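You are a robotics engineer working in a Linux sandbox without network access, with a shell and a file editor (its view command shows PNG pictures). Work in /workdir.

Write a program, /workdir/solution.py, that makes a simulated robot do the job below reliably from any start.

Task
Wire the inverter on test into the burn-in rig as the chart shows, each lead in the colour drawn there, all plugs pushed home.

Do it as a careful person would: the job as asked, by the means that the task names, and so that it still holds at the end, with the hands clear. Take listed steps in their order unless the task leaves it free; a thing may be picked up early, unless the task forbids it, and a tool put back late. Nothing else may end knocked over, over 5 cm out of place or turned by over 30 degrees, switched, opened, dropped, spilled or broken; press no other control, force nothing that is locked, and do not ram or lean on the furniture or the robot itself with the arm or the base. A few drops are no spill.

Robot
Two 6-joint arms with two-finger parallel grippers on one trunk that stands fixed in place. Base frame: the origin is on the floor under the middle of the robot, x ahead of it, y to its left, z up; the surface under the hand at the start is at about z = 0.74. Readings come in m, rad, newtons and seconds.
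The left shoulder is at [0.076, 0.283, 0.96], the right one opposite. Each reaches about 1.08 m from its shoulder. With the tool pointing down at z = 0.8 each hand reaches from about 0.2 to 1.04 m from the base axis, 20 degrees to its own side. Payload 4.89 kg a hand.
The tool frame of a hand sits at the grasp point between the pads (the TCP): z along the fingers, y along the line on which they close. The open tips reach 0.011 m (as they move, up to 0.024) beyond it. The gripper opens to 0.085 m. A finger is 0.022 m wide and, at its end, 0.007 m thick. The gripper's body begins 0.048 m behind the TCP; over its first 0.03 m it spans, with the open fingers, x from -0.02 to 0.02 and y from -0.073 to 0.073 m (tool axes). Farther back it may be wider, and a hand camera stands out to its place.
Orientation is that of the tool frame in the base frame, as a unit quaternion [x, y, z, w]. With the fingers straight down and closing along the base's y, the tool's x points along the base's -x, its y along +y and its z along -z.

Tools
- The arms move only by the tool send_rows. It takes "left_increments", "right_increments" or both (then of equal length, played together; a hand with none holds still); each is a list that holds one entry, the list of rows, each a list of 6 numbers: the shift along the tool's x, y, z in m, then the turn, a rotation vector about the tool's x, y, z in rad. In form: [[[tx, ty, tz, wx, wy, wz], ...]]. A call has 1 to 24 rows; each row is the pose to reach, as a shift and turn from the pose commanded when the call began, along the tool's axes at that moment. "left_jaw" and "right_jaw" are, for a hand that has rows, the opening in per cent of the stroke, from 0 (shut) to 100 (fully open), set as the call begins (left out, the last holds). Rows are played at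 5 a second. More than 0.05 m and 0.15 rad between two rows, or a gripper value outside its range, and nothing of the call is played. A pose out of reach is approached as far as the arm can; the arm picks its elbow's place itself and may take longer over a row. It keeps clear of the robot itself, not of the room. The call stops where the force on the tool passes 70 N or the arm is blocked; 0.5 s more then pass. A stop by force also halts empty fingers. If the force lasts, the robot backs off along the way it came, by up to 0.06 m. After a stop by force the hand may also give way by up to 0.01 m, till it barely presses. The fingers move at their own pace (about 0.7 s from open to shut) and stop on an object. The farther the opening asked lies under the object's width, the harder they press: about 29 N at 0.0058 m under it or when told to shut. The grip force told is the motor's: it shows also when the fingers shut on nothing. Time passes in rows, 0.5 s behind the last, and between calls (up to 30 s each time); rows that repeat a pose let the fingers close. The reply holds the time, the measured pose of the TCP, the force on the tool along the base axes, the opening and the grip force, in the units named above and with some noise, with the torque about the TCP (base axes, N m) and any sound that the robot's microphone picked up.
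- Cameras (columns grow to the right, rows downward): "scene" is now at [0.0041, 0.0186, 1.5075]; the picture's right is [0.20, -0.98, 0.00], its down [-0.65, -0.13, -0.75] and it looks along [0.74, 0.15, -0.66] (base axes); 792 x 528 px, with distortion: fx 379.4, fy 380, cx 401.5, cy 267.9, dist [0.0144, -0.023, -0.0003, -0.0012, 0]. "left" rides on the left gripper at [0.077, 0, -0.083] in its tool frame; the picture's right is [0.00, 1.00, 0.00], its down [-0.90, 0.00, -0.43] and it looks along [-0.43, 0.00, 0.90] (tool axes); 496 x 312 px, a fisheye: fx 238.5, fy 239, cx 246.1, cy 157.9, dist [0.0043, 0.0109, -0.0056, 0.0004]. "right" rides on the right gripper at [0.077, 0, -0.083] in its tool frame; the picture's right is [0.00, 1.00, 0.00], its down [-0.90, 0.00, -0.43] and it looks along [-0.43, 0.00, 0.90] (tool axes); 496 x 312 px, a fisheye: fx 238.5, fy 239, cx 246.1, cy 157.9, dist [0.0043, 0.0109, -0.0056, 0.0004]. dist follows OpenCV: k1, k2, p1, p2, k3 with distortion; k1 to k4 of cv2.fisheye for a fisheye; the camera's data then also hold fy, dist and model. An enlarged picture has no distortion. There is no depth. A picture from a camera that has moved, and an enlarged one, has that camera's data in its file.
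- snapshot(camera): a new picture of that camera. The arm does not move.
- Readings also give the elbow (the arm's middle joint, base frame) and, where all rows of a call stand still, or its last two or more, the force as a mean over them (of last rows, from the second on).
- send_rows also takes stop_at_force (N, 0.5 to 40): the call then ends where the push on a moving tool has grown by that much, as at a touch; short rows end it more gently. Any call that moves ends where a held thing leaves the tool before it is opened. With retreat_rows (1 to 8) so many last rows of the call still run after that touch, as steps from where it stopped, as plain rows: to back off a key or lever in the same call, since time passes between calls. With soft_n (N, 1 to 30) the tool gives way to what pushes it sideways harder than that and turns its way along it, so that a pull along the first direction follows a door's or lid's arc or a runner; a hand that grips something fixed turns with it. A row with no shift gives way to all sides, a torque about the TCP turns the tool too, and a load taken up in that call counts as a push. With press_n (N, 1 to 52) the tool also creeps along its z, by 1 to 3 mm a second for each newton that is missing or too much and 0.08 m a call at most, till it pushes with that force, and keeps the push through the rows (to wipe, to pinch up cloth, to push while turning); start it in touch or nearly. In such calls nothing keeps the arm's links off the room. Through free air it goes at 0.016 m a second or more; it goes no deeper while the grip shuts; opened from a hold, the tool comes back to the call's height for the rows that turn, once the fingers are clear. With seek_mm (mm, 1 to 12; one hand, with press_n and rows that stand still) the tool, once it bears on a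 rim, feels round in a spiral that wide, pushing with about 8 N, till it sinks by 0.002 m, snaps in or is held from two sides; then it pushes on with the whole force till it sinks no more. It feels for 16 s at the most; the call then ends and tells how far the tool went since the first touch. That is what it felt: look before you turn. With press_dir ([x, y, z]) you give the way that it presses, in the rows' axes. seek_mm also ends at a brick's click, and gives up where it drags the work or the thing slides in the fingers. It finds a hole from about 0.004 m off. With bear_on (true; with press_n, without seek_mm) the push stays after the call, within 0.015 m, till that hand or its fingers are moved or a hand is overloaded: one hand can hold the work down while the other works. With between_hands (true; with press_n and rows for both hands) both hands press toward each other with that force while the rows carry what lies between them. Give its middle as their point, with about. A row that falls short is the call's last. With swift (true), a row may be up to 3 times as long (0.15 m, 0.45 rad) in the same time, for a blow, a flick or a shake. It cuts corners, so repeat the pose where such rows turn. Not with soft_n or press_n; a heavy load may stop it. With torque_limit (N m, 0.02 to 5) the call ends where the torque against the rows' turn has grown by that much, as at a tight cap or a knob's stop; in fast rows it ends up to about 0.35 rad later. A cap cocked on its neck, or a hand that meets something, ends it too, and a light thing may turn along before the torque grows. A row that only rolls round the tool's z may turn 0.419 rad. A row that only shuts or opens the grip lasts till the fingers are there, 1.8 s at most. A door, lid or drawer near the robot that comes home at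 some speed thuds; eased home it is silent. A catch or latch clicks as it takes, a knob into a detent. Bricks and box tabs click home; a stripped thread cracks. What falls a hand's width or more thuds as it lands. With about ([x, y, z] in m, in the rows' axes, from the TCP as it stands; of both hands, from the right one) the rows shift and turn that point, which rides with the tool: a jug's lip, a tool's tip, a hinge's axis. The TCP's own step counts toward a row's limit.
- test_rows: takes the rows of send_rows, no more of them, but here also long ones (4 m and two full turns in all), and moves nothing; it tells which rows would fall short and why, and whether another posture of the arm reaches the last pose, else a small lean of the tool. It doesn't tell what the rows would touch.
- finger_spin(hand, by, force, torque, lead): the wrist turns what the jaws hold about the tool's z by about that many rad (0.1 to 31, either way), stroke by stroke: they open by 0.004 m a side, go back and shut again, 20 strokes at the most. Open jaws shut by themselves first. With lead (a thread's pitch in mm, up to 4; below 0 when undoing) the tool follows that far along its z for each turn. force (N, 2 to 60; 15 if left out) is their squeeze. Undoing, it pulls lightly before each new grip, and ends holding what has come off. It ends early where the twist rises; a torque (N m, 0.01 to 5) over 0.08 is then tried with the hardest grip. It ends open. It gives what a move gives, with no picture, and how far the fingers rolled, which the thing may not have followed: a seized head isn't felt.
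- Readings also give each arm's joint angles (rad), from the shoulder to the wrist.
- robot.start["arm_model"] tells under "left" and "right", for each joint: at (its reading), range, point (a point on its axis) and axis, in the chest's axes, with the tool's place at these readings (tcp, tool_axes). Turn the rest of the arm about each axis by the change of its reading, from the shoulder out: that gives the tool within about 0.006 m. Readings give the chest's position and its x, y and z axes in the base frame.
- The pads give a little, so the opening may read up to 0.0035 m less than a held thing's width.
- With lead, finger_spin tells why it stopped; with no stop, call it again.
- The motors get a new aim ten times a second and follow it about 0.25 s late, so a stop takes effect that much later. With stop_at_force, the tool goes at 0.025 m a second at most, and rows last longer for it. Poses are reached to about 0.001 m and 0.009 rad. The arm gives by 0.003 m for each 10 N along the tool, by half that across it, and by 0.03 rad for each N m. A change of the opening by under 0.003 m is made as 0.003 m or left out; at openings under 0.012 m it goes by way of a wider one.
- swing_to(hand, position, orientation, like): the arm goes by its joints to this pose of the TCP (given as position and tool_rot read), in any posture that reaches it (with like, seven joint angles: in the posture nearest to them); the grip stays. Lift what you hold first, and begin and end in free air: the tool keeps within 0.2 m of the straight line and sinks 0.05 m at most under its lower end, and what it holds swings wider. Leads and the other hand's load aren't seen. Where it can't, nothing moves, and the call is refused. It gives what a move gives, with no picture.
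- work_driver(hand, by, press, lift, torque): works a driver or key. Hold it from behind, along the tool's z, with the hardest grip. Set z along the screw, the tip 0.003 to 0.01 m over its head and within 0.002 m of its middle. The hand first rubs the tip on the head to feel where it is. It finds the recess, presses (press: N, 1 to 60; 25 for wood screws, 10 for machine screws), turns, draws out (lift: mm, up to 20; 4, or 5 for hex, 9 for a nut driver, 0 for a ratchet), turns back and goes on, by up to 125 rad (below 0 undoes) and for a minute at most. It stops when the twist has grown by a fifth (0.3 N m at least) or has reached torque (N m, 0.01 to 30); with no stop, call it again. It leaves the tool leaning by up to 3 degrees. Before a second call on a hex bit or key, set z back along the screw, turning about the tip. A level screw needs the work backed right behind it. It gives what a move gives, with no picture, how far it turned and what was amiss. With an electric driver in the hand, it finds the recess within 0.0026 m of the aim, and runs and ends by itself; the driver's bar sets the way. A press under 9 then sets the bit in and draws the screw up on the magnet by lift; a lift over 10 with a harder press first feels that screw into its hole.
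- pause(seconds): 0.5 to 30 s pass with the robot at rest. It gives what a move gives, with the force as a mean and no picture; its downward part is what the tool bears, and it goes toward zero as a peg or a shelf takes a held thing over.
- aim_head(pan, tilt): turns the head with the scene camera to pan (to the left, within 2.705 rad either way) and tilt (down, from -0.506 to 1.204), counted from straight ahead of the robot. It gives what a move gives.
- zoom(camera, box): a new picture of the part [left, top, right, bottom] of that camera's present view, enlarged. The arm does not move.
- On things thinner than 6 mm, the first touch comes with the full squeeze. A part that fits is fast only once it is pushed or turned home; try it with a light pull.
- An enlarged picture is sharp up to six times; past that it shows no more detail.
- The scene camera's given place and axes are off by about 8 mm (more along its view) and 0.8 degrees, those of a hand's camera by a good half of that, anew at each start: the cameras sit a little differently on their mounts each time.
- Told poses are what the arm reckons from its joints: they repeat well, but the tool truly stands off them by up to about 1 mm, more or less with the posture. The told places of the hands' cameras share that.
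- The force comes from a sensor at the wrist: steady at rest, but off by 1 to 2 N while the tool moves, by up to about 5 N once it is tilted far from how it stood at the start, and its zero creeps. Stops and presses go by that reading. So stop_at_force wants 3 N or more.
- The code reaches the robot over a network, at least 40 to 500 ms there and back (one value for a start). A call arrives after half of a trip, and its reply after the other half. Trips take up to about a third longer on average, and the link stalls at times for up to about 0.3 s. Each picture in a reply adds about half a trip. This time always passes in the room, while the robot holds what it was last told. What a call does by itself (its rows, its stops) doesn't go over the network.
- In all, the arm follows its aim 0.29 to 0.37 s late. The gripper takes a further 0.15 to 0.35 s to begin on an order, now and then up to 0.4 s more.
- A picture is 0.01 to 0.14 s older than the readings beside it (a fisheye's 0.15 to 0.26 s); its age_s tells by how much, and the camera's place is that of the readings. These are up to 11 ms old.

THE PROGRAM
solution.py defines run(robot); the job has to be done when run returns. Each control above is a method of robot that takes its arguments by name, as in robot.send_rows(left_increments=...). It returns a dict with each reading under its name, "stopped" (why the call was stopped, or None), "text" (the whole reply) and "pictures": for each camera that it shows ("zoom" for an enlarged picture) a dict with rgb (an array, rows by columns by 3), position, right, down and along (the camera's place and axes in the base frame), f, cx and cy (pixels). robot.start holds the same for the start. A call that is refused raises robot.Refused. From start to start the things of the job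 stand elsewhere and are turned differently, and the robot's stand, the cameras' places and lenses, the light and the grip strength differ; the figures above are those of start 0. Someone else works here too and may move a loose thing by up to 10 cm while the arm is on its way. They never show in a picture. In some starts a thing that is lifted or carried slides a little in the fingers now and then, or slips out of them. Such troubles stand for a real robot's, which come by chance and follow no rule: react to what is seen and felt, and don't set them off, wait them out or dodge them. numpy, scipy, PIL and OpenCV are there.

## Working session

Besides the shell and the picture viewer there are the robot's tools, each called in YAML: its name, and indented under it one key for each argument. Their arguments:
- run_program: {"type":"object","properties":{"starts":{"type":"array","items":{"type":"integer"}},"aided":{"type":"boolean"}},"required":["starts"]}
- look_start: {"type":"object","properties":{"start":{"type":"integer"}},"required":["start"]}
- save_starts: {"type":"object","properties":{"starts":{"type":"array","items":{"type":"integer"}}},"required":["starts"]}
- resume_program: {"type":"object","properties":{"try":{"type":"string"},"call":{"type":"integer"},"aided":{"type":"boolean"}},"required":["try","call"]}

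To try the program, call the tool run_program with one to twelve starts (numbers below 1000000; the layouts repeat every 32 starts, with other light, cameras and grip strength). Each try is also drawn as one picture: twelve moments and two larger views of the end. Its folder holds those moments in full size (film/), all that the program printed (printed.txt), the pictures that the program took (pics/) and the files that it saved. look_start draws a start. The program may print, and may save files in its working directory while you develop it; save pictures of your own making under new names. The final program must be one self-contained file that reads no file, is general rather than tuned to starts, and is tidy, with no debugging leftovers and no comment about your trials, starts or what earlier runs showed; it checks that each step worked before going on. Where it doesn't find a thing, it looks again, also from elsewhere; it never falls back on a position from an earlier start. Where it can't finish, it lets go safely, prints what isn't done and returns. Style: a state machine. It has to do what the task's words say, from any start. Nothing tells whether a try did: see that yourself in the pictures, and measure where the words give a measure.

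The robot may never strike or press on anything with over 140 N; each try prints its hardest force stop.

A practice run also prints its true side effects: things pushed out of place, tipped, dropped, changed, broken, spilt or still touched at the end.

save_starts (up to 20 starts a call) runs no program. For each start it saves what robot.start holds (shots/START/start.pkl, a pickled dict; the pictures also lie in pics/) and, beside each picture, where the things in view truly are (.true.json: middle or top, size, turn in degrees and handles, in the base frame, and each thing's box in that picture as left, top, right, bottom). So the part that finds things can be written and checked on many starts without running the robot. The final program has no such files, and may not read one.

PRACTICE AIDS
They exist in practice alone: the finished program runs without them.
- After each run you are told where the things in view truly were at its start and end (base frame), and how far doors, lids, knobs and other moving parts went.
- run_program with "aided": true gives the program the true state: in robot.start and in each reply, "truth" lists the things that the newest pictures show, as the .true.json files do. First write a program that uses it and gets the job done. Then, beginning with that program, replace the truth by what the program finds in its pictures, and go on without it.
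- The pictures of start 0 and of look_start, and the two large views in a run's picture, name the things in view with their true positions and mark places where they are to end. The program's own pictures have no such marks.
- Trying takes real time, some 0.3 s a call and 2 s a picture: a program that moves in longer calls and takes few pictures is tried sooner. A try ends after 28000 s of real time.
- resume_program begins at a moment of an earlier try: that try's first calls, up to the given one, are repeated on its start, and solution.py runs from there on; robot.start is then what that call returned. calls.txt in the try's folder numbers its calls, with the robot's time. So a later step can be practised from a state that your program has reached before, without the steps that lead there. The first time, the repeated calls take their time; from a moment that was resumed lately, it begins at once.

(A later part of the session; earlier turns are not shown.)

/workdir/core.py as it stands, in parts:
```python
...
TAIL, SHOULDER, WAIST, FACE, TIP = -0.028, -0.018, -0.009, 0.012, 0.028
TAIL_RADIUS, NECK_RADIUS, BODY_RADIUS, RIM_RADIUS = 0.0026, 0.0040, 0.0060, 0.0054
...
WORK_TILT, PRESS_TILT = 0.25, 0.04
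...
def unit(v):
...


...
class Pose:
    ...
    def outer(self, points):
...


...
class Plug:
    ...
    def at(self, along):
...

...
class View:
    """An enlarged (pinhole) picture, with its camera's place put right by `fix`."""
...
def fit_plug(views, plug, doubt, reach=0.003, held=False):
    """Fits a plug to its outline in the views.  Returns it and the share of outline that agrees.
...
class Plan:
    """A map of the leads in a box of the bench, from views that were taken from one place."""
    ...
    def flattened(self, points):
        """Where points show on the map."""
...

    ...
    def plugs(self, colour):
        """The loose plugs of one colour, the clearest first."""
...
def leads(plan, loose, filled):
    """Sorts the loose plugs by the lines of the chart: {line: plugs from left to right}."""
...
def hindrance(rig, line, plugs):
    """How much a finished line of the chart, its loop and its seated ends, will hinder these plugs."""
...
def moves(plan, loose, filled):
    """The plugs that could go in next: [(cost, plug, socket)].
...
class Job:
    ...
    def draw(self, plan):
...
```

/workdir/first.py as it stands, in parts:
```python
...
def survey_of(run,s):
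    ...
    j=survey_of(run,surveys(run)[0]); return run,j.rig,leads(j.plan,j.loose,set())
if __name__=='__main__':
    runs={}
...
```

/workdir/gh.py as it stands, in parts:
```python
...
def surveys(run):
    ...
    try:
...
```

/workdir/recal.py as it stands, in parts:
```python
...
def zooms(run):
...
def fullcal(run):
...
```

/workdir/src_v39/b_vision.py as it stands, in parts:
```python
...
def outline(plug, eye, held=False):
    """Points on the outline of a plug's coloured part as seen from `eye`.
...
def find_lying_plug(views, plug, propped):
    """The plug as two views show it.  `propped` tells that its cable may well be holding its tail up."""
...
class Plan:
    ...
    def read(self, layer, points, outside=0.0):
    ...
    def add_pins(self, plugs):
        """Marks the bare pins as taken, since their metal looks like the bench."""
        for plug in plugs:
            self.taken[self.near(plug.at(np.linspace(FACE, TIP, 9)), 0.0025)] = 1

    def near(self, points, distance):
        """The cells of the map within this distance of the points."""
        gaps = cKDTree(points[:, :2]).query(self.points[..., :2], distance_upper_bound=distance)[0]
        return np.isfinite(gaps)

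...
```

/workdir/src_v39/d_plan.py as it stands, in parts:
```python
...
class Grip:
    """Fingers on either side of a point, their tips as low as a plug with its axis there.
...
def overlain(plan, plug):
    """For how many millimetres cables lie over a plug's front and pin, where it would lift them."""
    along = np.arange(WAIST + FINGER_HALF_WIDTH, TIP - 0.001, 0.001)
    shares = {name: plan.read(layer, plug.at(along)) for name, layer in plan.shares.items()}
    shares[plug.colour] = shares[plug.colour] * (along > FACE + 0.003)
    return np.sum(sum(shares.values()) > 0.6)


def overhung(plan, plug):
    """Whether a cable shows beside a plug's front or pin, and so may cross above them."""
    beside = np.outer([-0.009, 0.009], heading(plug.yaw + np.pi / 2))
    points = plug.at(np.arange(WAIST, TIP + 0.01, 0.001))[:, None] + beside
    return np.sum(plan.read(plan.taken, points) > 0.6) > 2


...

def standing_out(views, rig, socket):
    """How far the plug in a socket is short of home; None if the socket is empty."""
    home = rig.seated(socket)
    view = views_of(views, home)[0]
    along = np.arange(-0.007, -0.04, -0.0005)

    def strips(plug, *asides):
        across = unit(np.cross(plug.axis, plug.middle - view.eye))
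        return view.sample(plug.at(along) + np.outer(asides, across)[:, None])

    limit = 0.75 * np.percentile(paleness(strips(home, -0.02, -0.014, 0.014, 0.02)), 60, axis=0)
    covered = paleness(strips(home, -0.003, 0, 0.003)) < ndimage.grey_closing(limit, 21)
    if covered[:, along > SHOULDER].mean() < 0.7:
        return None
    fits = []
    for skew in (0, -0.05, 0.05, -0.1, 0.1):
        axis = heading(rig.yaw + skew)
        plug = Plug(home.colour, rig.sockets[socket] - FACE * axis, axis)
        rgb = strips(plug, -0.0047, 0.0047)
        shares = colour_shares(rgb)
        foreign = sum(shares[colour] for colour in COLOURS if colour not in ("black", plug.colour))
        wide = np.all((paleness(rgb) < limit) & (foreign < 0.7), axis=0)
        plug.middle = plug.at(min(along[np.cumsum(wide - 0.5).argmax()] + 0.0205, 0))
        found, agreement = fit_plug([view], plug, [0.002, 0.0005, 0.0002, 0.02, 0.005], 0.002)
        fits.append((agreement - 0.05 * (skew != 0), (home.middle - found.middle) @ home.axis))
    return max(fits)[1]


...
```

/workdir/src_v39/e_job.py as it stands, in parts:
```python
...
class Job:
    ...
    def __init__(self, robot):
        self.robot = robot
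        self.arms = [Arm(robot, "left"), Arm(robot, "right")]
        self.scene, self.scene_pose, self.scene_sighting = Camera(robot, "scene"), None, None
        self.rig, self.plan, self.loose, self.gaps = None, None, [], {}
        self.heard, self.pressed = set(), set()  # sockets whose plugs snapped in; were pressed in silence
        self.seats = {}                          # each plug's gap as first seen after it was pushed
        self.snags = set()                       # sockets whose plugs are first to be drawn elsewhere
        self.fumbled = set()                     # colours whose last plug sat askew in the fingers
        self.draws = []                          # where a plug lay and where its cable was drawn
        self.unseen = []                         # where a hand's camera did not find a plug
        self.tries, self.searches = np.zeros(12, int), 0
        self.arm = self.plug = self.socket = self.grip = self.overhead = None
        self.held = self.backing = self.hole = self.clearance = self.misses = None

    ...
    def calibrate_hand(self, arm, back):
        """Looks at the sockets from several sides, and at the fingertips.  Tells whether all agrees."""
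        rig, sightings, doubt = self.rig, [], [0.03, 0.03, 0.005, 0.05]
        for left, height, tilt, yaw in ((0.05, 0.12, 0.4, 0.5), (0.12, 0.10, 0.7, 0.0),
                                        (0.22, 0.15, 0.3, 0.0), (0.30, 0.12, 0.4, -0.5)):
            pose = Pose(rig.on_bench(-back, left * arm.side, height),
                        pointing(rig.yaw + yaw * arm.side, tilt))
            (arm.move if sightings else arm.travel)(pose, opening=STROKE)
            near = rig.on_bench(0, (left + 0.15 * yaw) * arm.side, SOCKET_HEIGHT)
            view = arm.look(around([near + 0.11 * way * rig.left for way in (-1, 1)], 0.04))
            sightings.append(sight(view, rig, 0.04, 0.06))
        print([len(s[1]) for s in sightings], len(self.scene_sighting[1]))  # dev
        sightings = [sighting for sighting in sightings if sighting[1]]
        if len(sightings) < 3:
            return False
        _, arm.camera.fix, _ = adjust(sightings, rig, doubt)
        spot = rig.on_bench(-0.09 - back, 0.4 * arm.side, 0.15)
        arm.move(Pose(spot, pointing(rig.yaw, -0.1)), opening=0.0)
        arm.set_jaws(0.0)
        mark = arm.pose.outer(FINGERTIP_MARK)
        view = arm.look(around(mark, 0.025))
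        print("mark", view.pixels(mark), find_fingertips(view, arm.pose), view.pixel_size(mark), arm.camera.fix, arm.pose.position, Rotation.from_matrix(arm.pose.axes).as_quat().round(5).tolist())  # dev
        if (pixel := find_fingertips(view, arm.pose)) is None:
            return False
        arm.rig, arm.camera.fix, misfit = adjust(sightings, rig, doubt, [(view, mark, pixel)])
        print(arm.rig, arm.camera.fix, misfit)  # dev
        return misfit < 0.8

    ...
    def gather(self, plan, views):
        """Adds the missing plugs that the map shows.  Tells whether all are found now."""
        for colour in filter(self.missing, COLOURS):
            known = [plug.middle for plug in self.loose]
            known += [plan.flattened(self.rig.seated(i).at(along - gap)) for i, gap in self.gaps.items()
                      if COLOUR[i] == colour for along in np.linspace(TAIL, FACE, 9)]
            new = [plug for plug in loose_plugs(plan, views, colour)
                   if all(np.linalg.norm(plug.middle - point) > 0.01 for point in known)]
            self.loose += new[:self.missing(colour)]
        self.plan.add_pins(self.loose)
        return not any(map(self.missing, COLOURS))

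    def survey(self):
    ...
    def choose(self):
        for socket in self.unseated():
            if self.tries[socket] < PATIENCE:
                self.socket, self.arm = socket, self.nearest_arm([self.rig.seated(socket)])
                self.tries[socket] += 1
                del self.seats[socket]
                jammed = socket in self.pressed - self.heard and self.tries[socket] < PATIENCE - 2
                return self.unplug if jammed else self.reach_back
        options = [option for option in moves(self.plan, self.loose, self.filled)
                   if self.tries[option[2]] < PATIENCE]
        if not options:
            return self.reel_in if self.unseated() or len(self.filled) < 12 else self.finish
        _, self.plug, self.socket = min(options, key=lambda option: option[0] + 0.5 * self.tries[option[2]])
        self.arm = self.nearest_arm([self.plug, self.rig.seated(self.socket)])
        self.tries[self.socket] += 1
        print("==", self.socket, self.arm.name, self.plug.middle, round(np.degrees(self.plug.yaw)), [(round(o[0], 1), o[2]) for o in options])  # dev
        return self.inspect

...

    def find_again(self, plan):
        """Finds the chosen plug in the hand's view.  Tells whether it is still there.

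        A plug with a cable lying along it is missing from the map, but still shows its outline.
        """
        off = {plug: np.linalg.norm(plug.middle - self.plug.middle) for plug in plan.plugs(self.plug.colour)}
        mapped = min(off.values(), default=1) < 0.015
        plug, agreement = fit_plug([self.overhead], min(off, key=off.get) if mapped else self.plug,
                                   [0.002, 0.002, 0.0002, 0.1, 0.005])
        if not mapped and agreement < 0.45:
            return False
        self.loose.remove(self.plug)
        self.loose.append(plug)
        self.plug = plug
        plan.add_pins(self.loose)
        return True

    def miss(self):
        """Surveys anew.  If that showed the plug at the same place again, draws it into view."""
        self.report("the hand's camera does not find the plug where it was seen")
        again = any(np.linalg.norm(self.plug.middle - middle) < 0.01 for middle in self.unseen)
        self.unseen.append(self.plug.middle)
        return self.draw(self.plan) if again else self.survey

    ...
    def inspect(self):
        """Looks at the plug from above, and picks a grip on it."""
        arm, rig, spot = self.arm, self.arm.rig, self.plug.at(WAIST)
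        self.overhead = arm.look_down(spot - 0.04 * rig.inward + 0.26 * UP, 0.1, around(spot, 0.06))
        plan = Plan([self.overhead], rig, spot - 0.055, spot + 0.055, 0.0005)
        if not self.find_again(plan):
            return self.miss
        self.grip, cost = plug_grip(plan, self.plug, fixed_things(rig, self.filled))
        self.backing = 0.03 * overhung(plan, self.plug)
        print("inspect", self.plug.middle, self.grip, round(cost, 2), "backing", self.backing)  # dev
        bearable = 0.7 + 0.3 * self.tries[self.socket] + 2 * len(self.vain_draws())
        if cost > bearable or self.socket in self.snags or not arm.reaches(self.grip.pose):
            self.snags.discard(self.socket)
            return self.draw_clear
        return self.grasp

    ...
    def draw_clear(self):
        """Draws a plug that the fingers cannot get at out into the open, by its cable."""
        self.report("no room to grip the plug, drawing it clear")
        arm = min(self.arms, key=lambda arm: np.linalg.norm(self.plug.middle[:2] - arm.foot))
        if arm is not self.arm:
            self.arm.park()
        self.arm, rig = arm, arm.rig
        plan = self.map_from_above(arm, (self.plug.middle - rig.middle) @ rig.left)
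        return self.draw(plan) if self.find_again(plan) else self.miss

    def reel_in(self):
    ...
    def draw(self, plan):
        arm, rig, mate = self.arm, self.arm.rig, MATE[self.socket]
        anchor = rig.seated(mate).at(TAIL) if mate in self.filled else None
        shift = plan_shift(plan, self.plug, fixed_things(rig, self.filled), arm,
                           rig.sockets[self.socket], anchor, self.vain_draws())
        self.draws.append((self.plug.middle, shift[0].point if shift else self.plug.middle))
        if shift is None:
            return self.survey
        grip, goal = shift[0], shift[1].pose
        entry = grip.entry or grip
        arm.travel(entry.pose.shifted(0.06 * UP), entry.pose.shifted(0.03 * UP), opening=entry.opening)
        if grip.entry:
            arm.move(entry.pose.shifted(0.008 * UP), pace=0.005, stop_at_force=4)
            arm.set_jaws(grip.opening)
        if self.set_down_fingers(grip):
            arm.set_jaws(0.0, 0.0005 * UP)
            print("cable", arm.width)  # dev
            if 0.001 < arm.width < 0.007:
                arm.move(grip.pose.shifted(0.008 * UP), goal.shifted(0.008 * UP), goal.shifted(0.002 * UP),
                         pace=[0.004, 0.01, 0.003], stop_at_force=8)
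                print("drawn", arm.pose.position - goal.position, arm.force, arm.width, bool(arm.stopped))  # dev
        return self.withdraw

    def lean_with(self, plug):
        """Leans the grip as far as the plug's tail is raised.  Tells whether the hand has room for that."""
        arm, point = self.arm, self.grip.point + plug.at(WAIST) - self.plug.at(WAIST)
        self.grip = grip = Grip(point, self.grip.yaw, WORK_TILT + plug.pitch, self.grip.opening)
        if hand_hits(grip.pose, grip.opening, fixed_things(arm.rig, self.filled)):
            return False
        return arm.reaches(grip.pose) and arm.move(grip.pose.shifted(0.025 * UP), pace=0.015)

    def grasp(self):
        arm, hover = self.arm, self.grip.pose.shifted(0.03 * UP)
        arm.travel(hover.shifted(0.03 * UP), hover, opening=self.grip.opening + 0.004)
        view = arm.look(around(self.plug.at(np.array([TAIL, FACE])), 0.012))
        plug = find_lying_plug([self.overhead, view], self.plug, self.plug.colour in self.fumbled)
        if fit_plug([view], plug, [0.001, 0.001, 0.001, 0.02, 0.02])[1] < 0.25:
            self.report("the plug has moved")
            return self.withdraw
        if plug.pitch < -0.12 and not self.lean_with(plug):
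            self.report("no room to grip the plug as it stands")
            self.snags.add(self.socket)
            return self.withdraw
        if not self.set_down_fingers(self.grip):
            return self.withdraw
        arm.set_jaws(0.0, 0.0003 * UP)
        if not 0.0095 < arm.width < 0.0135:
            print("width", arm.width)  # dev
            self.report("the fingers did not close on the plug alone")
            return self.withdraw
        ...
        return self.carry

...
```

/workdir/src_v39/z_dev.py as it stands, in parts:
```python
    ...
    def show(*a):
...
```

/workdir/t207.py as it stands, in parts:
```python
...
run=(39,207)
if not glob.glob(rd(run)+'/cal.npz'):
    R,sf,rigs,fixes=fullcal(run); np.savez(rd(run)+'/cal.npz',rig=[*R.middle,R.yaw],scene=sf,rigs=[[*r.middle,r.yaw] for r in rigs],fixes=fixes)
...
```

View /workdir/v/b.png

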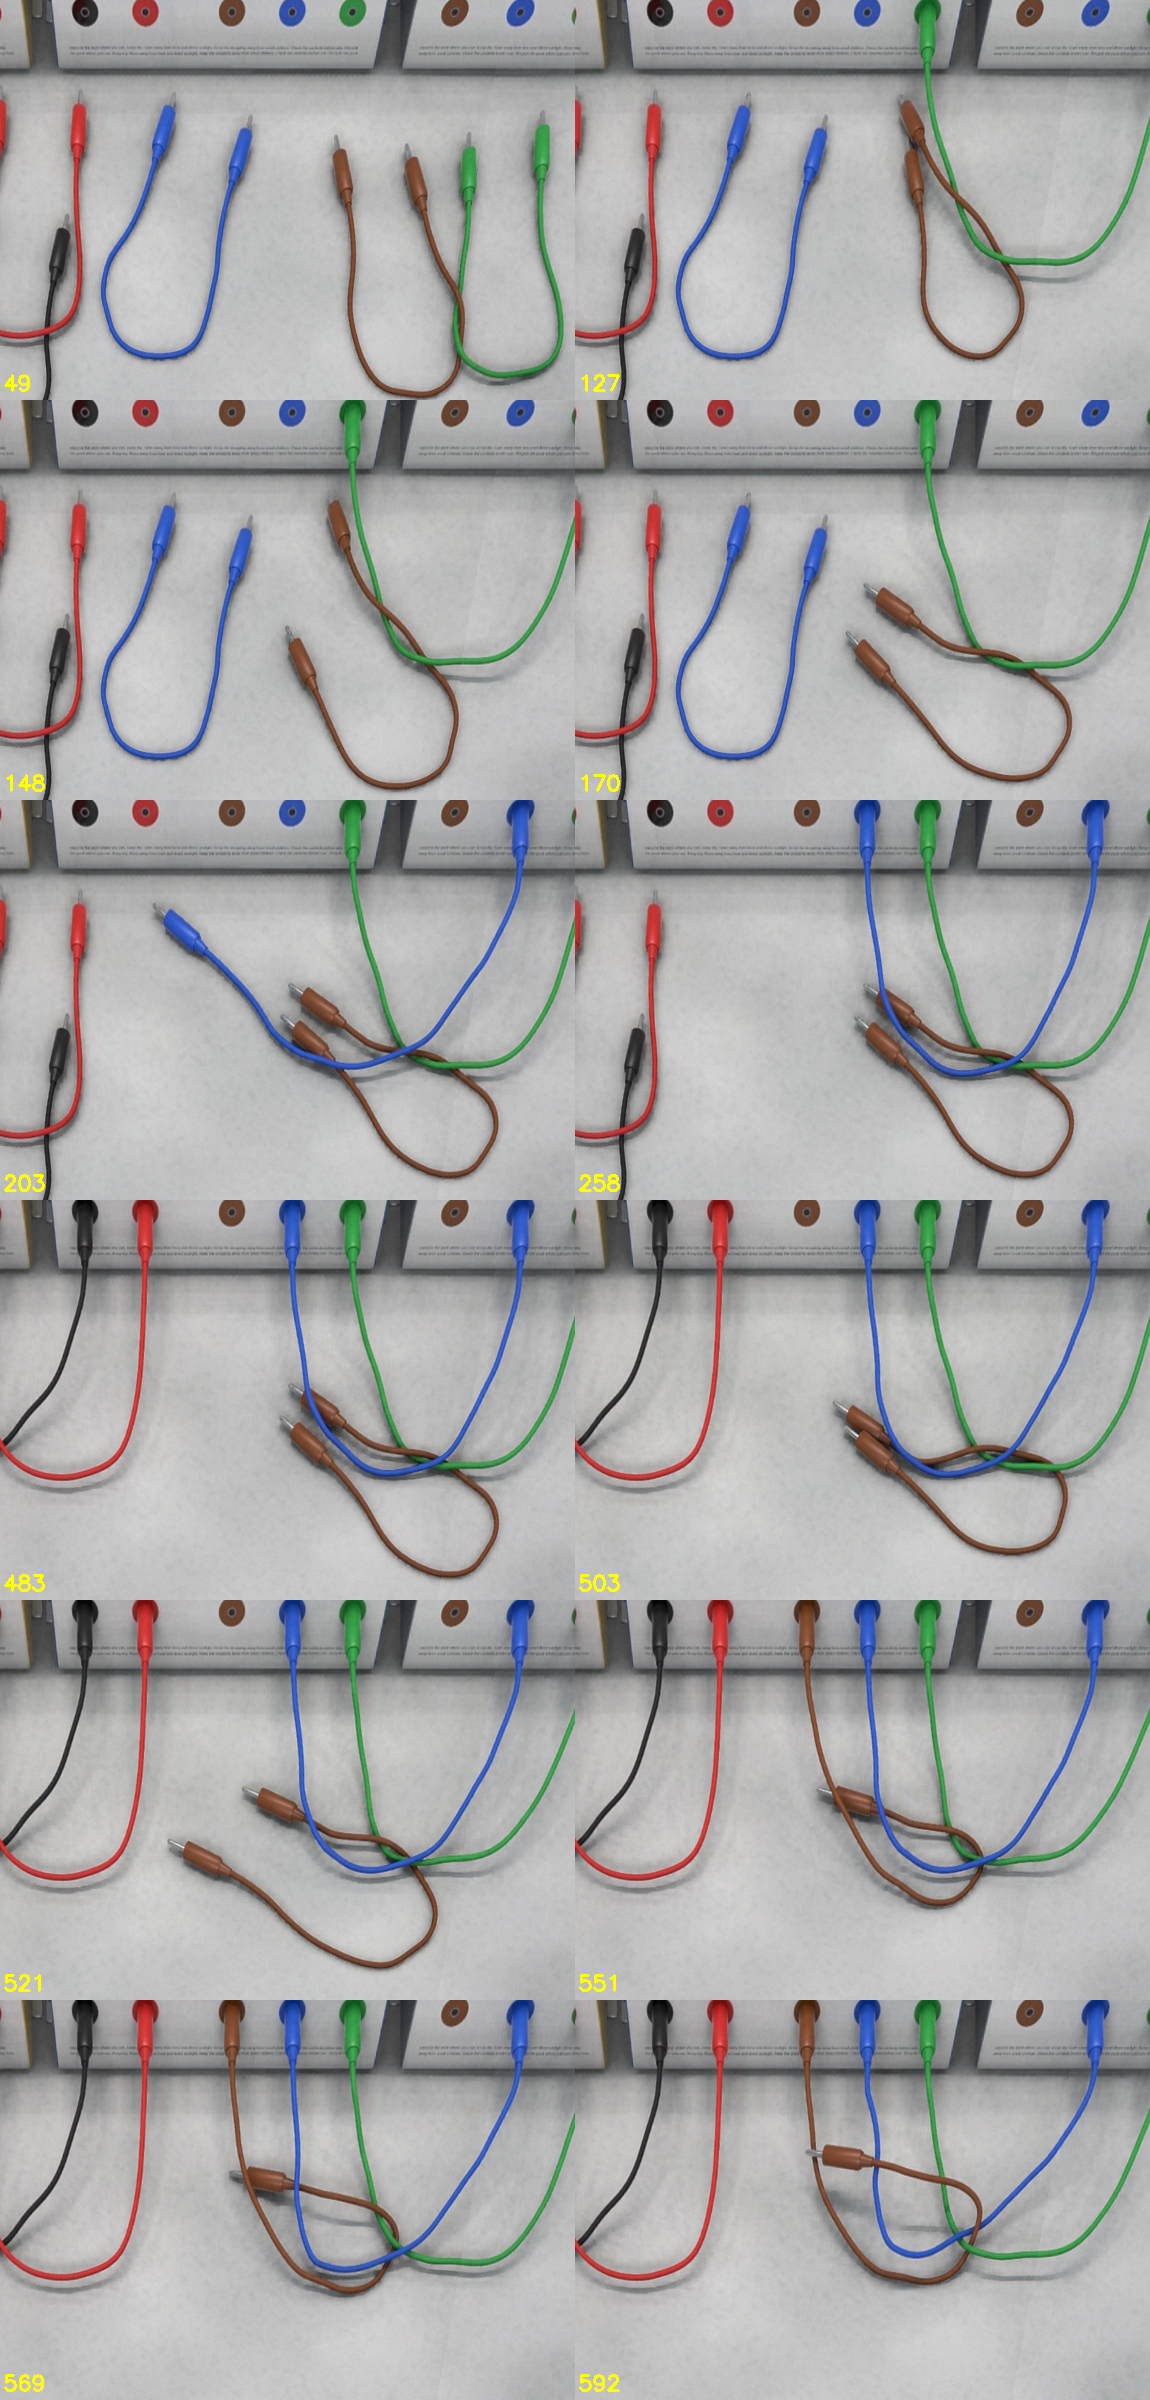

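View /workdir/v/a.png

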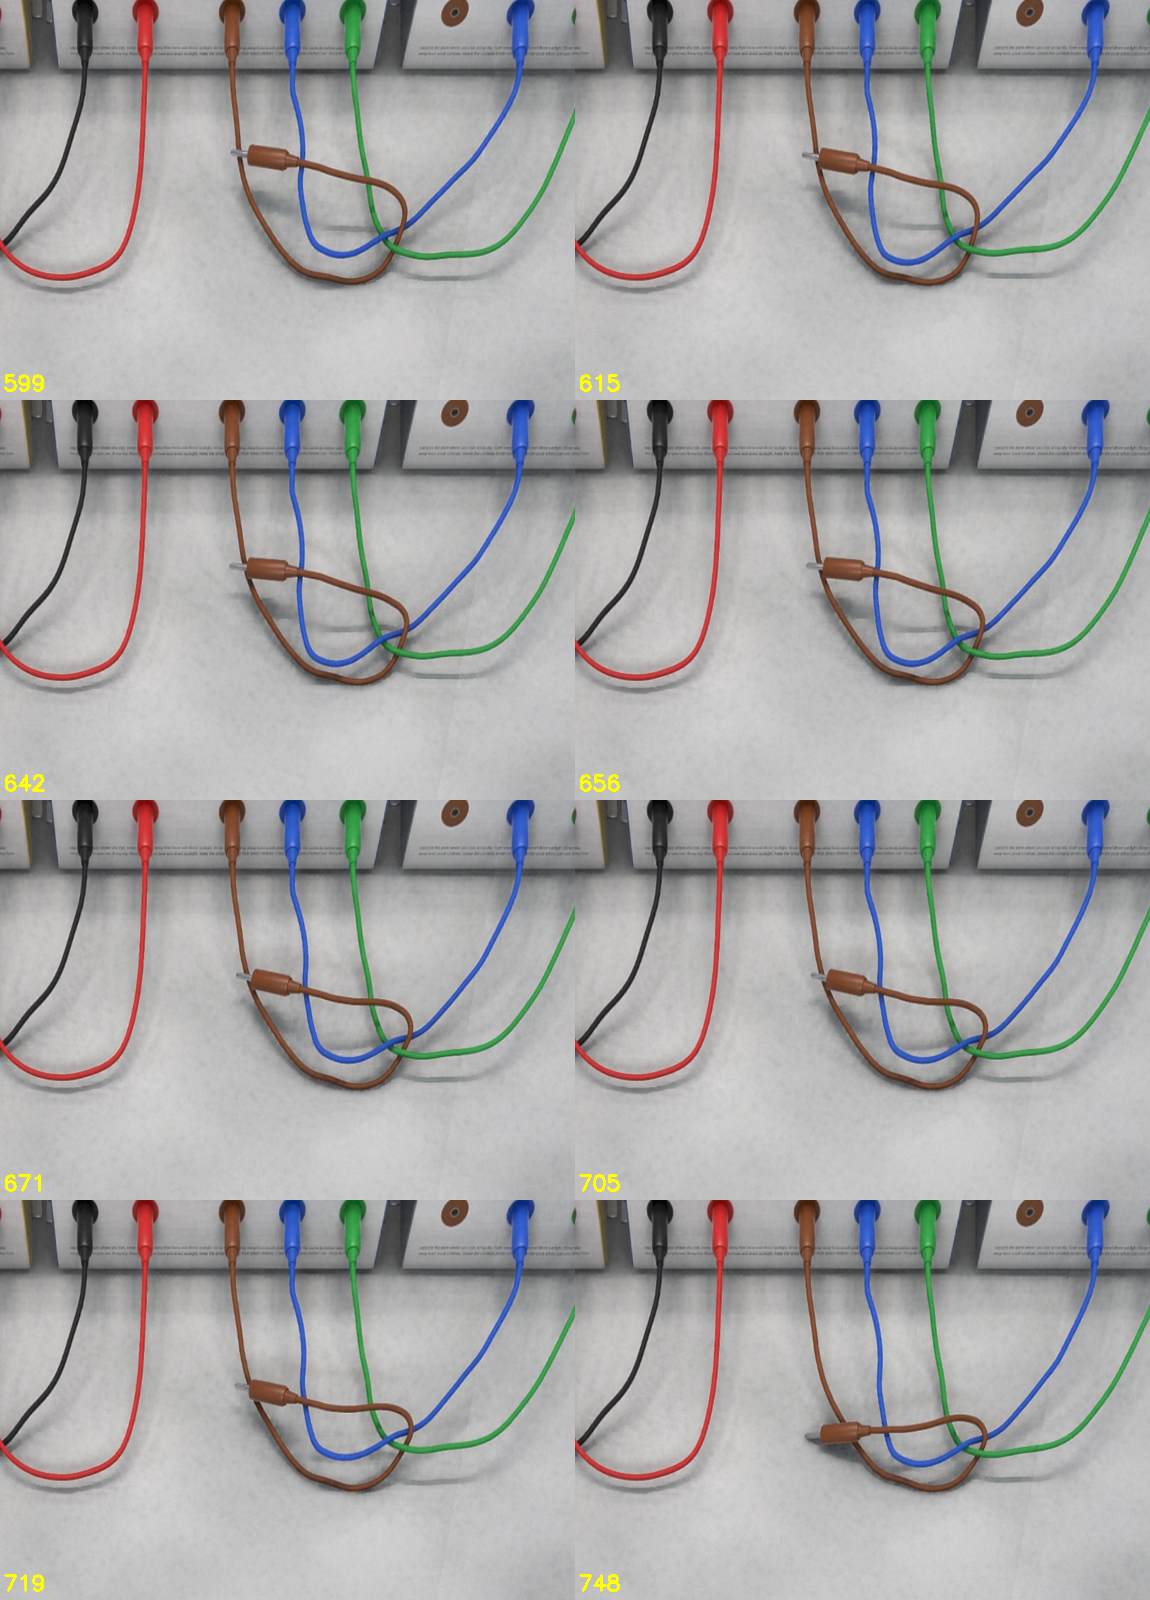

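```bash
cd /workdir && cat > t207b.py <<'E'
from first import *
run=(39,207)
R,sf,rigs,fixes=cal(run); S=surveys(run); fs=zooms(run); ims=[]
for s in S[19:-1]:
    j=survey_of(run,s); p=j.loose[0]
    f=fs[fs.index(s[2])+1]; pic=P(f)
    a=1 if not len(sys.argv)>1 else int(sys.argv[1])
    v=View(pic,fixes[a]); spot=p.at(WAIST)
    plan=Plan([v],rigs[a],spot-0.055,spot+0.055,0.0005)
    sight=j.plan.eye-p.middle; rises=np.arange(0,0.06,0.001); line=p.middle+np.outer(rises,sight/sight[2])
    out=[]
    for q in plan.plugs('brown'):
        g=np.linalg.norm(plan.flattened(line)-q.middle,axis=1); k=g.argmin()
        r,ag=fit_plug([v],Plug('brown',line[k],q.axis),[0.002,0.002,0.0002,0.1,0.005])
        out.append((q.middle[:2].round(3).tolist(),round(np.degrees(q.yaw)),'rise',k,'gap',round(1e3*g[k],1),'agree',round(ag,2)))
    print(f[-13:-9],p.middle[:2].round(3),round(np.degrees(p.yaw)),out)
    if len(ims)<4 or s is S[-2]: ims.append(draw(v,r) if out else v.rgb.astype(np.uint8))
show([cv2.resize(i,None,fx=0.8,fy=0.8) for i in ims])
E
python t207b.py
```

```text
/574 [ 0.74  -0.079] 78 [([0.739, -0.076], 70, 'rise', np.int64(2), 'gap', np.float64(1.9), 'agree', np.float64(0.81))]
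/597 [ 0.757 -0.079] 81 [([0.736, -0.076], 65, 'rise', np.int64(23), 'gap', np.float64(0.5), 'agree', np.float64(0.79))]
/605 [ 0.757 -0.08 ] 81 [([0.733, -0.079], 70, 'rise', np.int64(26), 'gap', np.float64(3.9), 'agree', np.float64(0.74))]
/620 [ 0.755 -0.077] 79 [([0.736, -0.075], 65, 'rise', np.int64(21), 'gap', np.float64(1.2), 'agree', np.float64(0.88))]
/634 [ 0.755 -0.077] 79 [([0.735, -0.075], 65, 'rise', np.int64(21), 'gap', np.float64(1.2), 'agree', np.float64(0.86))]
/647 [ 0.748 -0.077] 85 [([0.731, -0.074], 75, 'rise', np.int64(19), 'gap', np.float64(0.5), 'agree', np.float64(0.76))]
/661 [ 0.748 -0.08 ] 84 [([0.731, -0.078], 70, 'rise', np.int64(19), 'gap', np.float64(1.1), 'agree', np.float64(0.83))]
/676 [ 0.738 -0.083] 77 [([0.721, -0.081], 65, 'rise', np.int64(18), 'gap', np.float64(1.0), 'agree', np.float64(0.81))]
/683 [ 0.738 -0.083] 77 [([0.721, -0.081], 65, 'rise', np.int64(19), 'gap', np.float64(1.0), 'agree', np.float64(0.76))]
/697 [ 0.738 -0.083] 77 [([0.721, -0.081], 65, 'rise', np.int64(19), 'gap', np.float64(1.0), 'agree', np.float64(0.81))]
/710 [ 0.737 -0.083] 77 [([0.721, -0.081], 65, 'rise', np.int64(19), 'gap', np.float64(1.0), 'agree', np.float64(0.81))]
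/724 [ 0.729 -0.081] 77 [([0.713, -0.077], 60, 'rise', np.int64(19), 'gap', np.float64(0.7), 'agree', np.float64(0.67))]
/737 [ 0.729 -0.081] 77 [([0.713, -0.077], 60, 'rise', np.int64(19), 'gap', np.float64(0.6), 'agree', np.float64(0.64))]
```

View /workdir/v/a.png

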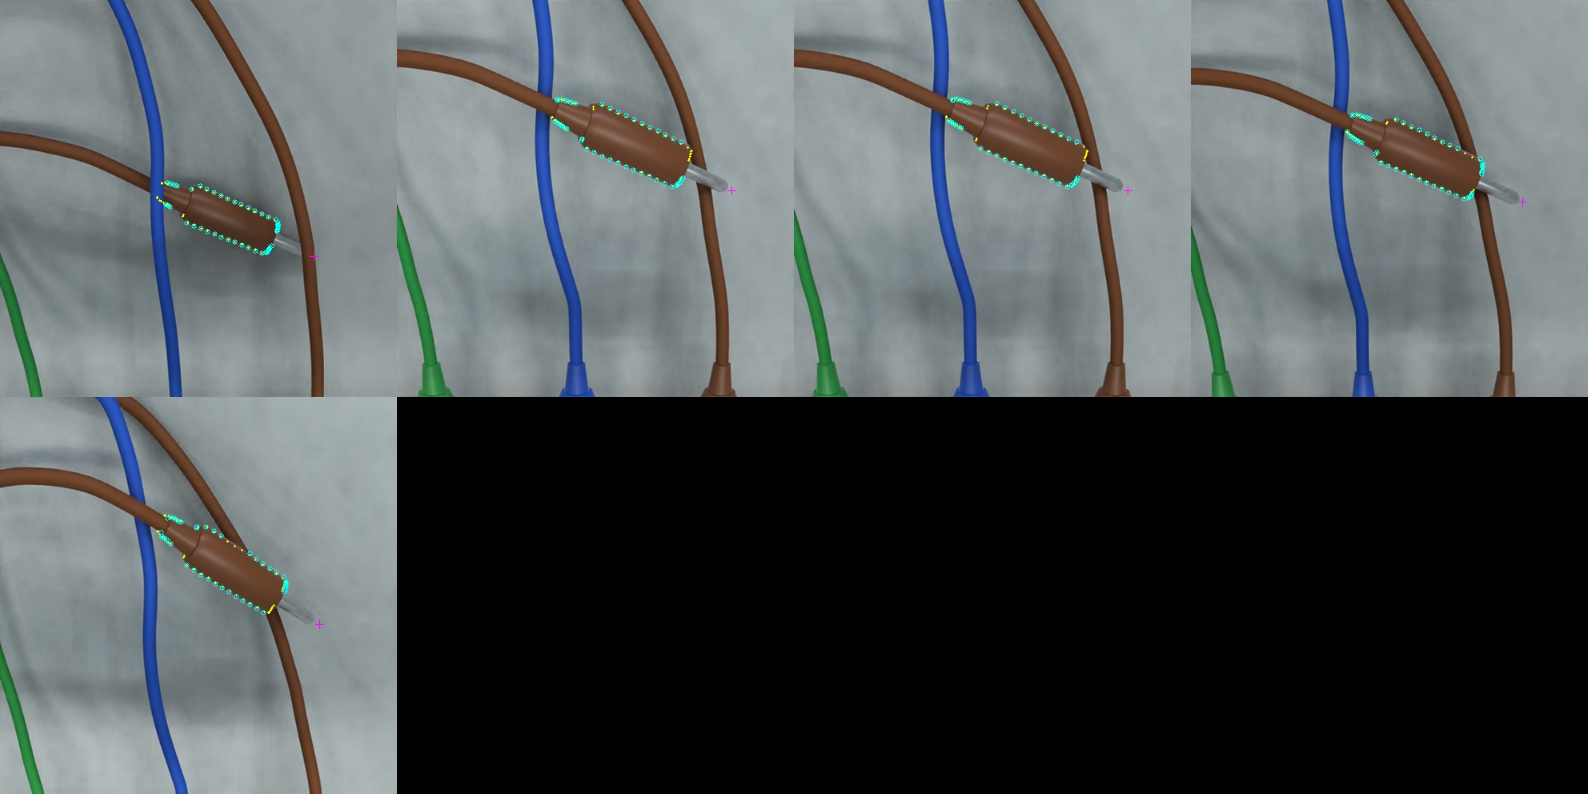

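```bash
cd /workdir && cat > t207c.py <<'E'
from first import *
run=(39,207)
R,sf,rigs,fixes=cal(run); S=surveys(run); fs=zooms(run); ims=[]
for s in S[:5]:
    j=survey_of(run,s)
    print(s[0][-12:-9],[(round(float(c),2),k) for c,p,k in moves(j.plan,j.loose,set(j.gaps))])
    L=leads(j.plan,j.loose,set(j.gaps))
    print({(a,b):round(float(hindrance(R,a,L[b])),2) for a,b in itertools.permutations(L,2) if a[0]>5 and b[0]>5})
E
python t207c.py; for f in runs/0{33,36,37,39}_*; do s=${f##*start}; echo "$((s%32)) $s $(grep -c 'drawing it' $f/printed.txt) $(grep -vc 'drawing it\|All six' $f/printed.txt)"; done | sort -n | awk '{printf "L%s:%s d%s o%s | ",$1,$2,$3,$4}'
```

```text
049 [(5.16, 0), (5.19, 2), (7.39, 3), (7.32, 5), (7.58, 1), (7.46, 4), (4.81, 6), (4.69, 9), (6.04, 7), (5.75, 10), (4.81, 8), (4.74, 11)]
{((6, 9), (7, 10)): 2.21, ((6, 9), (8, 11)): 0.63, ((7, 10), (6, 9)): 0.8, ((7, 10), (8, 11)): 1.91, ((8, 11), (6, 9)): 1.65, ((8, 11), (7, 10)): 0.0}
088 [(5.07, 0), (5.1, 2), (7.38, 3), (7.41, 5), (7.48, 1), (7.35, 4), (5.17, 6), (5.28, 9), (5.08, 7), (4.79, 10), (0.52, 8)]
{((6, 9), (7, 10)): 2.21, ((6, 9), (8, 11)): 0.75, ((7, 10), (6, 9)): 0.8, ((7, 10), (8, 11)): 0.81, ((8, 11), (6, 9)): 1.65, ((8, 11), (7, 10)): 0.0}
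127 [(4.17, 0), (4.2, 2), (6.31, 3), (6.42, 5), (6.6, 1), (6.49, 4), (3.49, 6), (4.19, 9), (4.26, 7), (4.06, 10)]
{((6, 9), (7, 10)): 2.2, ((7, 10), (6, 9)): 1.46}
148 [(4.24, 0), (4.27, 2), (6.38, 3), (6.49, 5), (6.64, 1), (6.5, 4), (3.75, 6), (3.25, 9), (4.34, 7), (4.13, 10)]
{((6, 9), (7, 10)): 2.2, ((7, 10), (6, 9)): 1.53}
170 [(4.18, 0), (4.22, 2), (6.32, 3), (6.44, 5), (6.62, 1), (6.51, 4), (5.14, 6), (5.19, 9), (4.28, 7), (4.08, 10)]
{((6, 9), (7, 10)): 2.19, ((7, 10), (6, 9)): 1.48}
L0:160 d1 o0 | L0:96 d1 o0 | L1:129 d1 o2 | L1:97 d1 o0 | L2:130 d3 o0 | L3:163 d1 o18 | L3:195 d2 o1 | L4:100 d2 o2 | L4:132 d3 o0 | L5:101 d3 o0 | L5:165 d2 o2 | L6:102 d3 o0 | L6:166 d4 o0 | L7:103 d0 o0 | L7:167 d0 o0 | L8:168 d1 o0 | L9:137 d1 o0 | L10:138 d1 o0 | L11:171 d0 o2 | L12:108 d3 o2 | L12:140 d2 o0 | L13:173 d2 o0 | L14:174 d0 o0 | L15:111 d6 o0 | L15:175 d8 o7 | L15:207 d7 o15 | L16:144 d4 o5 | L16:176 d2 o0 | L17:177 d2 o1 | L18:178 d3 o0 | L19:147 d3 o1 | L20:180 d2 o0 | L21:149 d5 o0 | L22:118 d0 o1 | L22:182 d0 o0 | L23:183 d0 o0 | L24:120 d3 o1 | L24:152 d3 o1 | L25:185 d0 o2 | L26:186 d0 o0 | L27:123 d18 o1 | L27:155 d3 o0 | L27:187 d3 o0 | L28:188 d1 o0 | L29:189 d2 o1 | L30:158 d0 o0 | L31:127 d3 o0 | L31:191 d6 o3 | 
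```

```bash
cd /workdir && diff -r src src_v39 && python - <<'E'
p='src/e_job.py'; s=open(p).read()
def rep(a,b):
    global s
    assert s.count(a)==1,(a,s.count(a)); s=s.replace(a,b)
old=s[s.index("    def find_again(self, plan):"):s.index("    def miss(self):")]
rep(old,'')
rep('''        if not self.find_again(plan):
            return self.miss
        self.grip, cost''','''        if (plug := find_again(self.overhead, plan, self.plug, self.plan.eye)) is None:
            return self.miss
        self.loose[self.loose.index(self.plug)] = self.plug = plug
        plan.add_pins(self.loose)
        self.grip, cost''')
rep('''        return self.draw(plan) if self.find_again(plan) else self.miss
''','''        plan.add_pins(self.loose)
        return self.draw(plan)
''')
rep('''        self.unseen = [] ''','''        self.drawn = set()                       # sockets whose leads have been drawn clear
        self.unseen = [] ''')
rep('''        _, self.plug, self.socket = min(options, key=lambda option: option[0] + 0.5 * self.tries[option[2]])
''','''        bias = [0.5 * self.tries[socket] - 2 * (socket in self.drawn) for socket in range(12)]
        _, self.plug, self.socket = min(options, key=lambda option: option[0] + bias[option[2]])
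''')
rep('''        if shift is None:
            return self.survey
''','''        if shift is None:
            return self.survey
        self.drawn |= {self.socket, mate}
''')
rep('''        """Leans the grip as far as the plug's tail is raised.  Tells whether the hand has room for that."""
        arm, point = self.arm, self.grip.point + plug.at(WAIST) - self.plug.at(WAIST)
        self.grip = grip = Grip(point, self.grip.yaw, WORK_TILT + plug.pitch, self.grip.opening)
''','''        """Leans the grip as far as the plug slopes.  Tells whether the hand has room for that."""
        arm, point = self.arm, self.grip.point + plug.at(WAIST) - self.plug.at(WAIST)
        self.grip = grip = Grip(point, self.grip.yaw, WORK_TILT + min(plug.pitch, 0.25), self.grip.opening)
''')
rep('''        plug = find_lying_plug([self.overhead, view], self.plug, self.plug.colour in self.fumbled)
''','''        propped = self.plug.colour in self.fumbled or self.plug.middle[2] > arm.rig.bench + 2 * BODY_RADIUS
        plug = find_lying_plug([self.overhead, view], self.plug, propped)
''')
rep("if plug.pitch < -0.12 and not self.lean_with(plug):","if not -0.12 < plug.pitch < 0.2 and not self.lean_with(plug):")
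open(p,'w').write(s)

p='src/d_plan.py'; s=open(p).read()
rep('''def standing_out(views, rig, socket):''','''def find_again(view, plan, plug, eye):
    """The plug that was seen from `eye`, as a hand's view and its map show it; None if it is gone.

    A plug that rests on cables lies nearer to that eye than it seemed.  One with a cable
    lying along it is missing from the map, but still shows its outline.
    """
    sight = plug.middle + np.outer(np.arange(0, 0.06, 0.001), (eye - plug.middle) / (eye - plug.middle)[2])
    guesses = []
    for seen in plan.plugs(plug.colour):
        off = np.linalg.norm(plan.flattened(sight) - seen.middle, axis=1)
        if off.min() < 0.005 and off.argmin() > 10:
            guesses.append((off[0], Plug(plug.colour, sight[off.argmin()], seen.axis)))
        elif off[0] < 0.015:
            guesses.append((off[0], seen))
    _, guess = min(guesses, key=lambda item: item[0], default=(0, plug))
    found, agreement = fit_plug([view], guess, [0.002, 0.002, 0.0002, 0.1, 0.005])
    return found if guesses or agreement > 0.45 else None


def standing_out(views, rig, socket):''')
rep('''    shares = {name: plan.read(layer, plug.at(along)) for name, layer in plan.shares.items()}
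''','''    shares = {name: plan.read(layer, plan.flattened(plug.at(along))) for name, layer in plan.shares.items()}
''')
rep("    return np.sum(plan.read(plan.taken, points) > 0.6) > 2","    return np.sum(plan.read(plan.taken, plan.flattened(points)) > 0.6) > 2")
open(p,'w').write(s)

p='src/b_vision.py'; s=open(p).read()
rep("            self.taken[self.near(plug.at(np.linspace(FACE, TIP, 9)), 0.0025)] = 1","            self.taken[self.near(plug.at(np.linspace(FACE, TIP, 9)), 0.0025)] = 1")
rep('''        """The cells of the map within this distance of the points."""
        gaps = cKDTree(points[:, :2]).query(self.points[..., :2], distance_upper_bound=distance)[0]
        return np.isfinite(gaps)''','''        """The cells of the map within this distance of where the points show."""
        tree = cKDTree(self.flattened(points)[:, :2])
        return np.isfinite(tree.query(self.points[..., :2], distance_upper_bound=distance)[0])''')
open(p,'w').write(s)
E
python build.py; grep -n "self.loose\[self.loose.index" -B6 -A12 src/e_job.py; python - <<'E'
import json,glob,numpy as np
fs=sorted(glob.glob('/workdir/runs/039_start207/pics/*_zoom.png'),key=lambda f:int(f.split('/')[-1].split('_')[0]))
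calls=[l.split() for l in open('/workdir/runs/039_start207/calls.txt') if l.strip().endswith('zoom')]
print(len(fs),len(calls)); m={int(f.split('/')[-1].split('_')[0]):int(c[0]) for f,c in zip(fs,calls)}
print({k:m[k] for k in (127,170,551,592,705,748)})
E
```

```text
195-        """Looks at the plug from above, and picks a grip on it."""
196-        arm, rig, spot = self.arm, self.arm.rig, self.plug.at(WAIST)
197-        self.overhead = arm.look_down(spot - 0.04 * rig.inward + 0.26 * UP, 0.1, around(spot, 0.06))
198-        plan = Plan([self.overhead], rig, spot - 0.055, spot + 0.055, 0.0005)
199-        if (plug := find_again(self.overhead, plan, self.plug, self.plan.eye)) is None:
200-            return self.miss
201:        self.loose[self.loose.index(self.plug)] = self.plug = plug
202-        plan.add_pins(self.loose)
203-        self.grip, cost = plug_grip(plan, self.plug, fixed_things(rig, self.filled))
204-        self.backing = 0.03 * overhung(plan, self.plug)
205-        print("inspect", self.plug.middle, self.grip, round(cost, 2), "backing", self.backing)  # dev
206-        bearable = 0.7 + 0.3 * self.tries[self.socket] + 2 * len(self.vain_draws())
207-        if cost > bearable or self.socket in self.snags or not arm.reaches(self.grip.pose):
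208-            self.snags.discard(self.socket)
209-            return self.draw_clear
210-        return self.grasp
211-
212-    def set_down_fingers(self, grip):
213-        """Lowers the open fingers till they touch.  Tells whether they got low enough for the grip."""
172 172
{127: 102, 170: 138, 551: 496, 592: 535, 705: 644, 748: 685}
```

```bash
cd /workdir && python - <<'E'
p='src/e_job.py'; s=open(p).read()
s=s.replace('''        self.loose[self.loose.index(self.plug)] = self.plug = plug
''','''        self.loose[self.loose.index(self.plug)] = plug
        self.plug = plug
''')
open(p,'w').write(s)
E
python build.py; cat > ev_again.py <<'E'
from first import *
def one(run):
    if not glob.glob(rd(run)+'/cal.npz'):
        R,sf,rigs,fixes=fullcal(run); np.savez(rd(run)+'/cal.npz',rig=[*R.middle,R.yaw],scene=sf,rigs=[[*r.middle,r.yaw] for r in rigs],fixes=fixes)
    R,sf,rigs,fixes=cal(run); S=surveys(run); fs=zooms(run); out=[]
    for s in S[:-1]:
        f=fs[fs.index(s[2])+1]; pic=P(f); eye=np.array(pic['position'])
        if abs(eye[2]-1.006)>0.02: continue
        j=survey_of(run,s)
        if not j.loose: continue
        p=min(j.loose,key=lambda p:np.linalg.norm((p.at(WAIST)-0.04*R.inward-eye)[:2])); spot=p.at(WAIST); res=[]
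        for a in (0,1):
            v=View(pic,fixes[a]); plan=Plan([v],rigs[a],spot-0.055,spot+0.055,0.0005)
            q=find_again(v,plan,p,j.plan.eye)
            if q is not None: res.append((np.linalg.norm(np.cross(q.middle-p.middle,unit(j.plan.eye-p.middle))),q))
        q=min(res,key=lambda r:r[0])[1] if res else None
        out.append((run,f[-13:-9],None if q is None else (1e3*(q.middle-p.middle)).round(1)))
    return out
if __name__=='__main__':
    runs=[(39,207),(37,175),(39,191),(37,163),(36,144),(39,189)]
    with Pool(4) as p: res=sum(p.map(one,runs,1),[])
    print(len(res))
    for r in res:
        if r[2] is None or np.linalg.norm(r[2])>4: print(r)
E
time python ev_again.py; echo -n /workdir/runs/039_start207 > resume.txt
```

```text
131
((39, 207), '/597', array([-23.6,   2.3,  23. ]))
((39, 207), '/605', array([-23.9,   2. ,  26. ]))
((39, 207), '/620', array([-20.9,   1.9,  21. ]))
((39, 207), '/634', array([-20.7,   2.1,  21. ]))
((39, 207), '/647', array([-19.4,   0.2,  19. ]))
((39, 207), '/661', array([-18.8,   1.4,  19. ]))
((39, 207), '/676', array([-18.1,   2.5,  18. ]))
((39, 207), '/683', array([-18. ,   2.4,  19. ]))
((39, 207), '/697', array([-18.1,   2.4,  19. ]))
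((39, 207), '/710', array([-18. ,   2.3,  19. ]))
((39, 207), '/724', array([-17.3,   1.6,  19. ]))
((39, 207), '/737', array([-17.3,   1.5,  19. ]))
((37, 175), '/434', array([-4. ,  1.8,  0.2]))
real	3m57.106s
user	7m44.726s
sys	0m1.120s
```

resume_program:
  try: "039_start207"
  call: 534

```text
start 207: the program ran to its end; ended at 1637 s after 60 calls; force stops 0; side effects: none; picture: runs/040_start207/film.png
truly, at the start (base frame, m): red test lead middle [0.618, 0.308, 0.743]; red banana plug middle [0.727, 0.344, 0.746], turned -88.0 degrees; red banana plug middle [0.729, 0.28, 0.746], turned -88.0 degrees; black test lead middle [0.583, 0.137, 0.742]; black banana plug middle [0.698, 0.146, 0.746], turned -102.0 degrees; black banana plug middle [0.684, 0.084, 0.746], turned -102.0 degrees; red test lead middle [0.677, 0.114, 0.745]; red banana plug middle [0.786, 0.133, 0.746], turned -93.0 degrees; red banana plug middle [0.783, 0.069, 0.746], turned -93.0 degrees; brown test lead middle [0.636, -0.191, 0.744]; brown banana plug middle [0.747, -0.142, 0.746], turned -80.0 degrees; brown banana plug middle [0.741, -0.2, 0.746], turned -76.0 degrees; blue test lead middle [0.667, 0.001, 0.743]; blue banana plug middle [0.782, 0.0, 0.746], turned -106.0 degrees; blue banana plug middle [0.764, -0.061, 0.746], turned -106.0 degrees; green test lead middle [0.648, -0.276, 0.744]
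truly, at the end (base frame, m): red test lead middle [0.716, 0.254, 0.761]; red banana plug middle [0.821, 0.324, 0.782], turned -90.0 degrees; red banana plug middle [0.821, 0.183, 0.782], turned -90.0 degrees; black test lead middle [0.726, 0.167, 0.761]; black banana plug middle [0.821, 0.274, 0.782], turned -90.0 degrees; black banana plug middle [0.821, 0.061, 0.782], turned -90.0 degrees; red test lead middle [0.715, 0.08, 0.764]; red banana plug middle [0.821, 0.135, 0.782], turned -90.0 degrees; red banana plug middle [0.821, 0.015, 0.782], turned -90.0 degrees; brown test lead middle [0.721, -0.145, 0.759]; brown banana plug middle [0.821, -0.051, 0.782], turned -90.0 degrees; brown banana plug middle [0.821, -0.221, 0.782], turned -90.0 degrees; blue test lead middle [0.72, -0.172, 0.769]; blue banana plug middle [0.821, -0.097, 0.782], turned -90.0 degrees; blue banana plug middle [0.821, -0.271, 0.782], turned -90.0 degrees; green test lead middle [0.72, -0.234, 0.76]
37 1579.6 load L: the plug is not quite home
58 1635.9 All six leads are in.
gaps [0.4, -0.2, 0.3, 0.3, 0.2, 0.3, 0.2, 0.6, 0.6, 0.2, 0.7, 0.3] real 198
```

```bash
cd /workdir && ls runs | tail -3 && cut -c1-200 runs/040_start207/log.txt | grep -v "drive" | head -50
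```

```text
039_start195
039_start207
040_start207
[survey call 1 zoom 0 t 0 real 2]
filled {0: 0.1, 1: -0.2, 2: 0.3, 3: 0.2, 4: 0.2, 5: 0.3, 6: 0.4, 7: 0.6, 8: 0.6, 10: 0.7, 11: 0.2}
[choose call 4 zoom 3 t 0 real 7]
== 9 right [ 0.7575 -0.0795  0.7464] 81 [(-4.4, 9)]
[inspect call 4 zoom 3 t 0 real 7]
inspect [ 0.7334 -0.0776  0.7714] Grip(point=([ 0.7314, -0.0865,  0.7714]), yaw=1.1854, tilt=0.25, opening=0.018, entry=None) 0.3 backing 0.03
[grasp call 7 zoom 4 t 1503.0 real 12]
lying [(0.0, -0.0, 0.47), (-0.24, 0.6, 0.61), (-0.24, 0.6, 0.61), (-0.24, 0.6, 0.61), (-0.24, 0.7, 0.6), (-0.28, -0.7, 0.54)]
touch [-0.     -0.0006 -0.0037] False
[carry call 13 zoom 5 t 1516.2 real 27]
[aim call 17 zoom 5 t 1530.6 real 75]
held [ 0.1 -0.6  1.2] [0.001 0.034] 0.82 | slid [-0.1 -0.6  1.6] [0.001 0.041] 0.82
[enter call 19 zoom 6 t 1531.7 real 77]
enter 0.0084 [-4.4 -1.   1.3] False
[push call 23 zoom 6 t 1539.2 real 95]
[let_go call 28 zoom 6 t 1546.1 real 107]
[withdraw call 30 zoom 6 t 1549.7 real 111]
[survey call 34 zoom 6 t 1579.6 real 134]
filled {0: 0.4, 1: -0.2, 2: 0.4, 3: 0.4, 4: 0.2, 5: 0.3, 6: 0.3, 7: 0.6, 8: 0.6, 9: 1.6, 10: 0.6, 11: 0.2}
[choose call 37 zoom 9 t 1579.6 real 138]
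[reach_back call 37 zoom 9 t 1579.6 real 138]
load L: the plug is not quite home
[press_home call 38 zoom 9 t 1585.2 real 142]
relief 0.0072
[let_go call 49 zoom 9 t 1602.7 real 167]
[withdraw call 51 zoom 9 t 1606.5 real 173]
[survey call 55 zoom 9 t 1635.9 real 194]
filled {0: 0.4, 1: -0.2, 2: 0.3, 3: 0.3, 4: 0.2, 5: 0.3, 6: 0.2, 7: 0.6, 8: 0.6, 9: 0.2, 10: 0.7, 11: 0.3}
[choose call 58 zoom 12 t 1635.9 real 198]
[finish call 58 zoom 12 t 1635.9 real 198]
All six leads are in.
```

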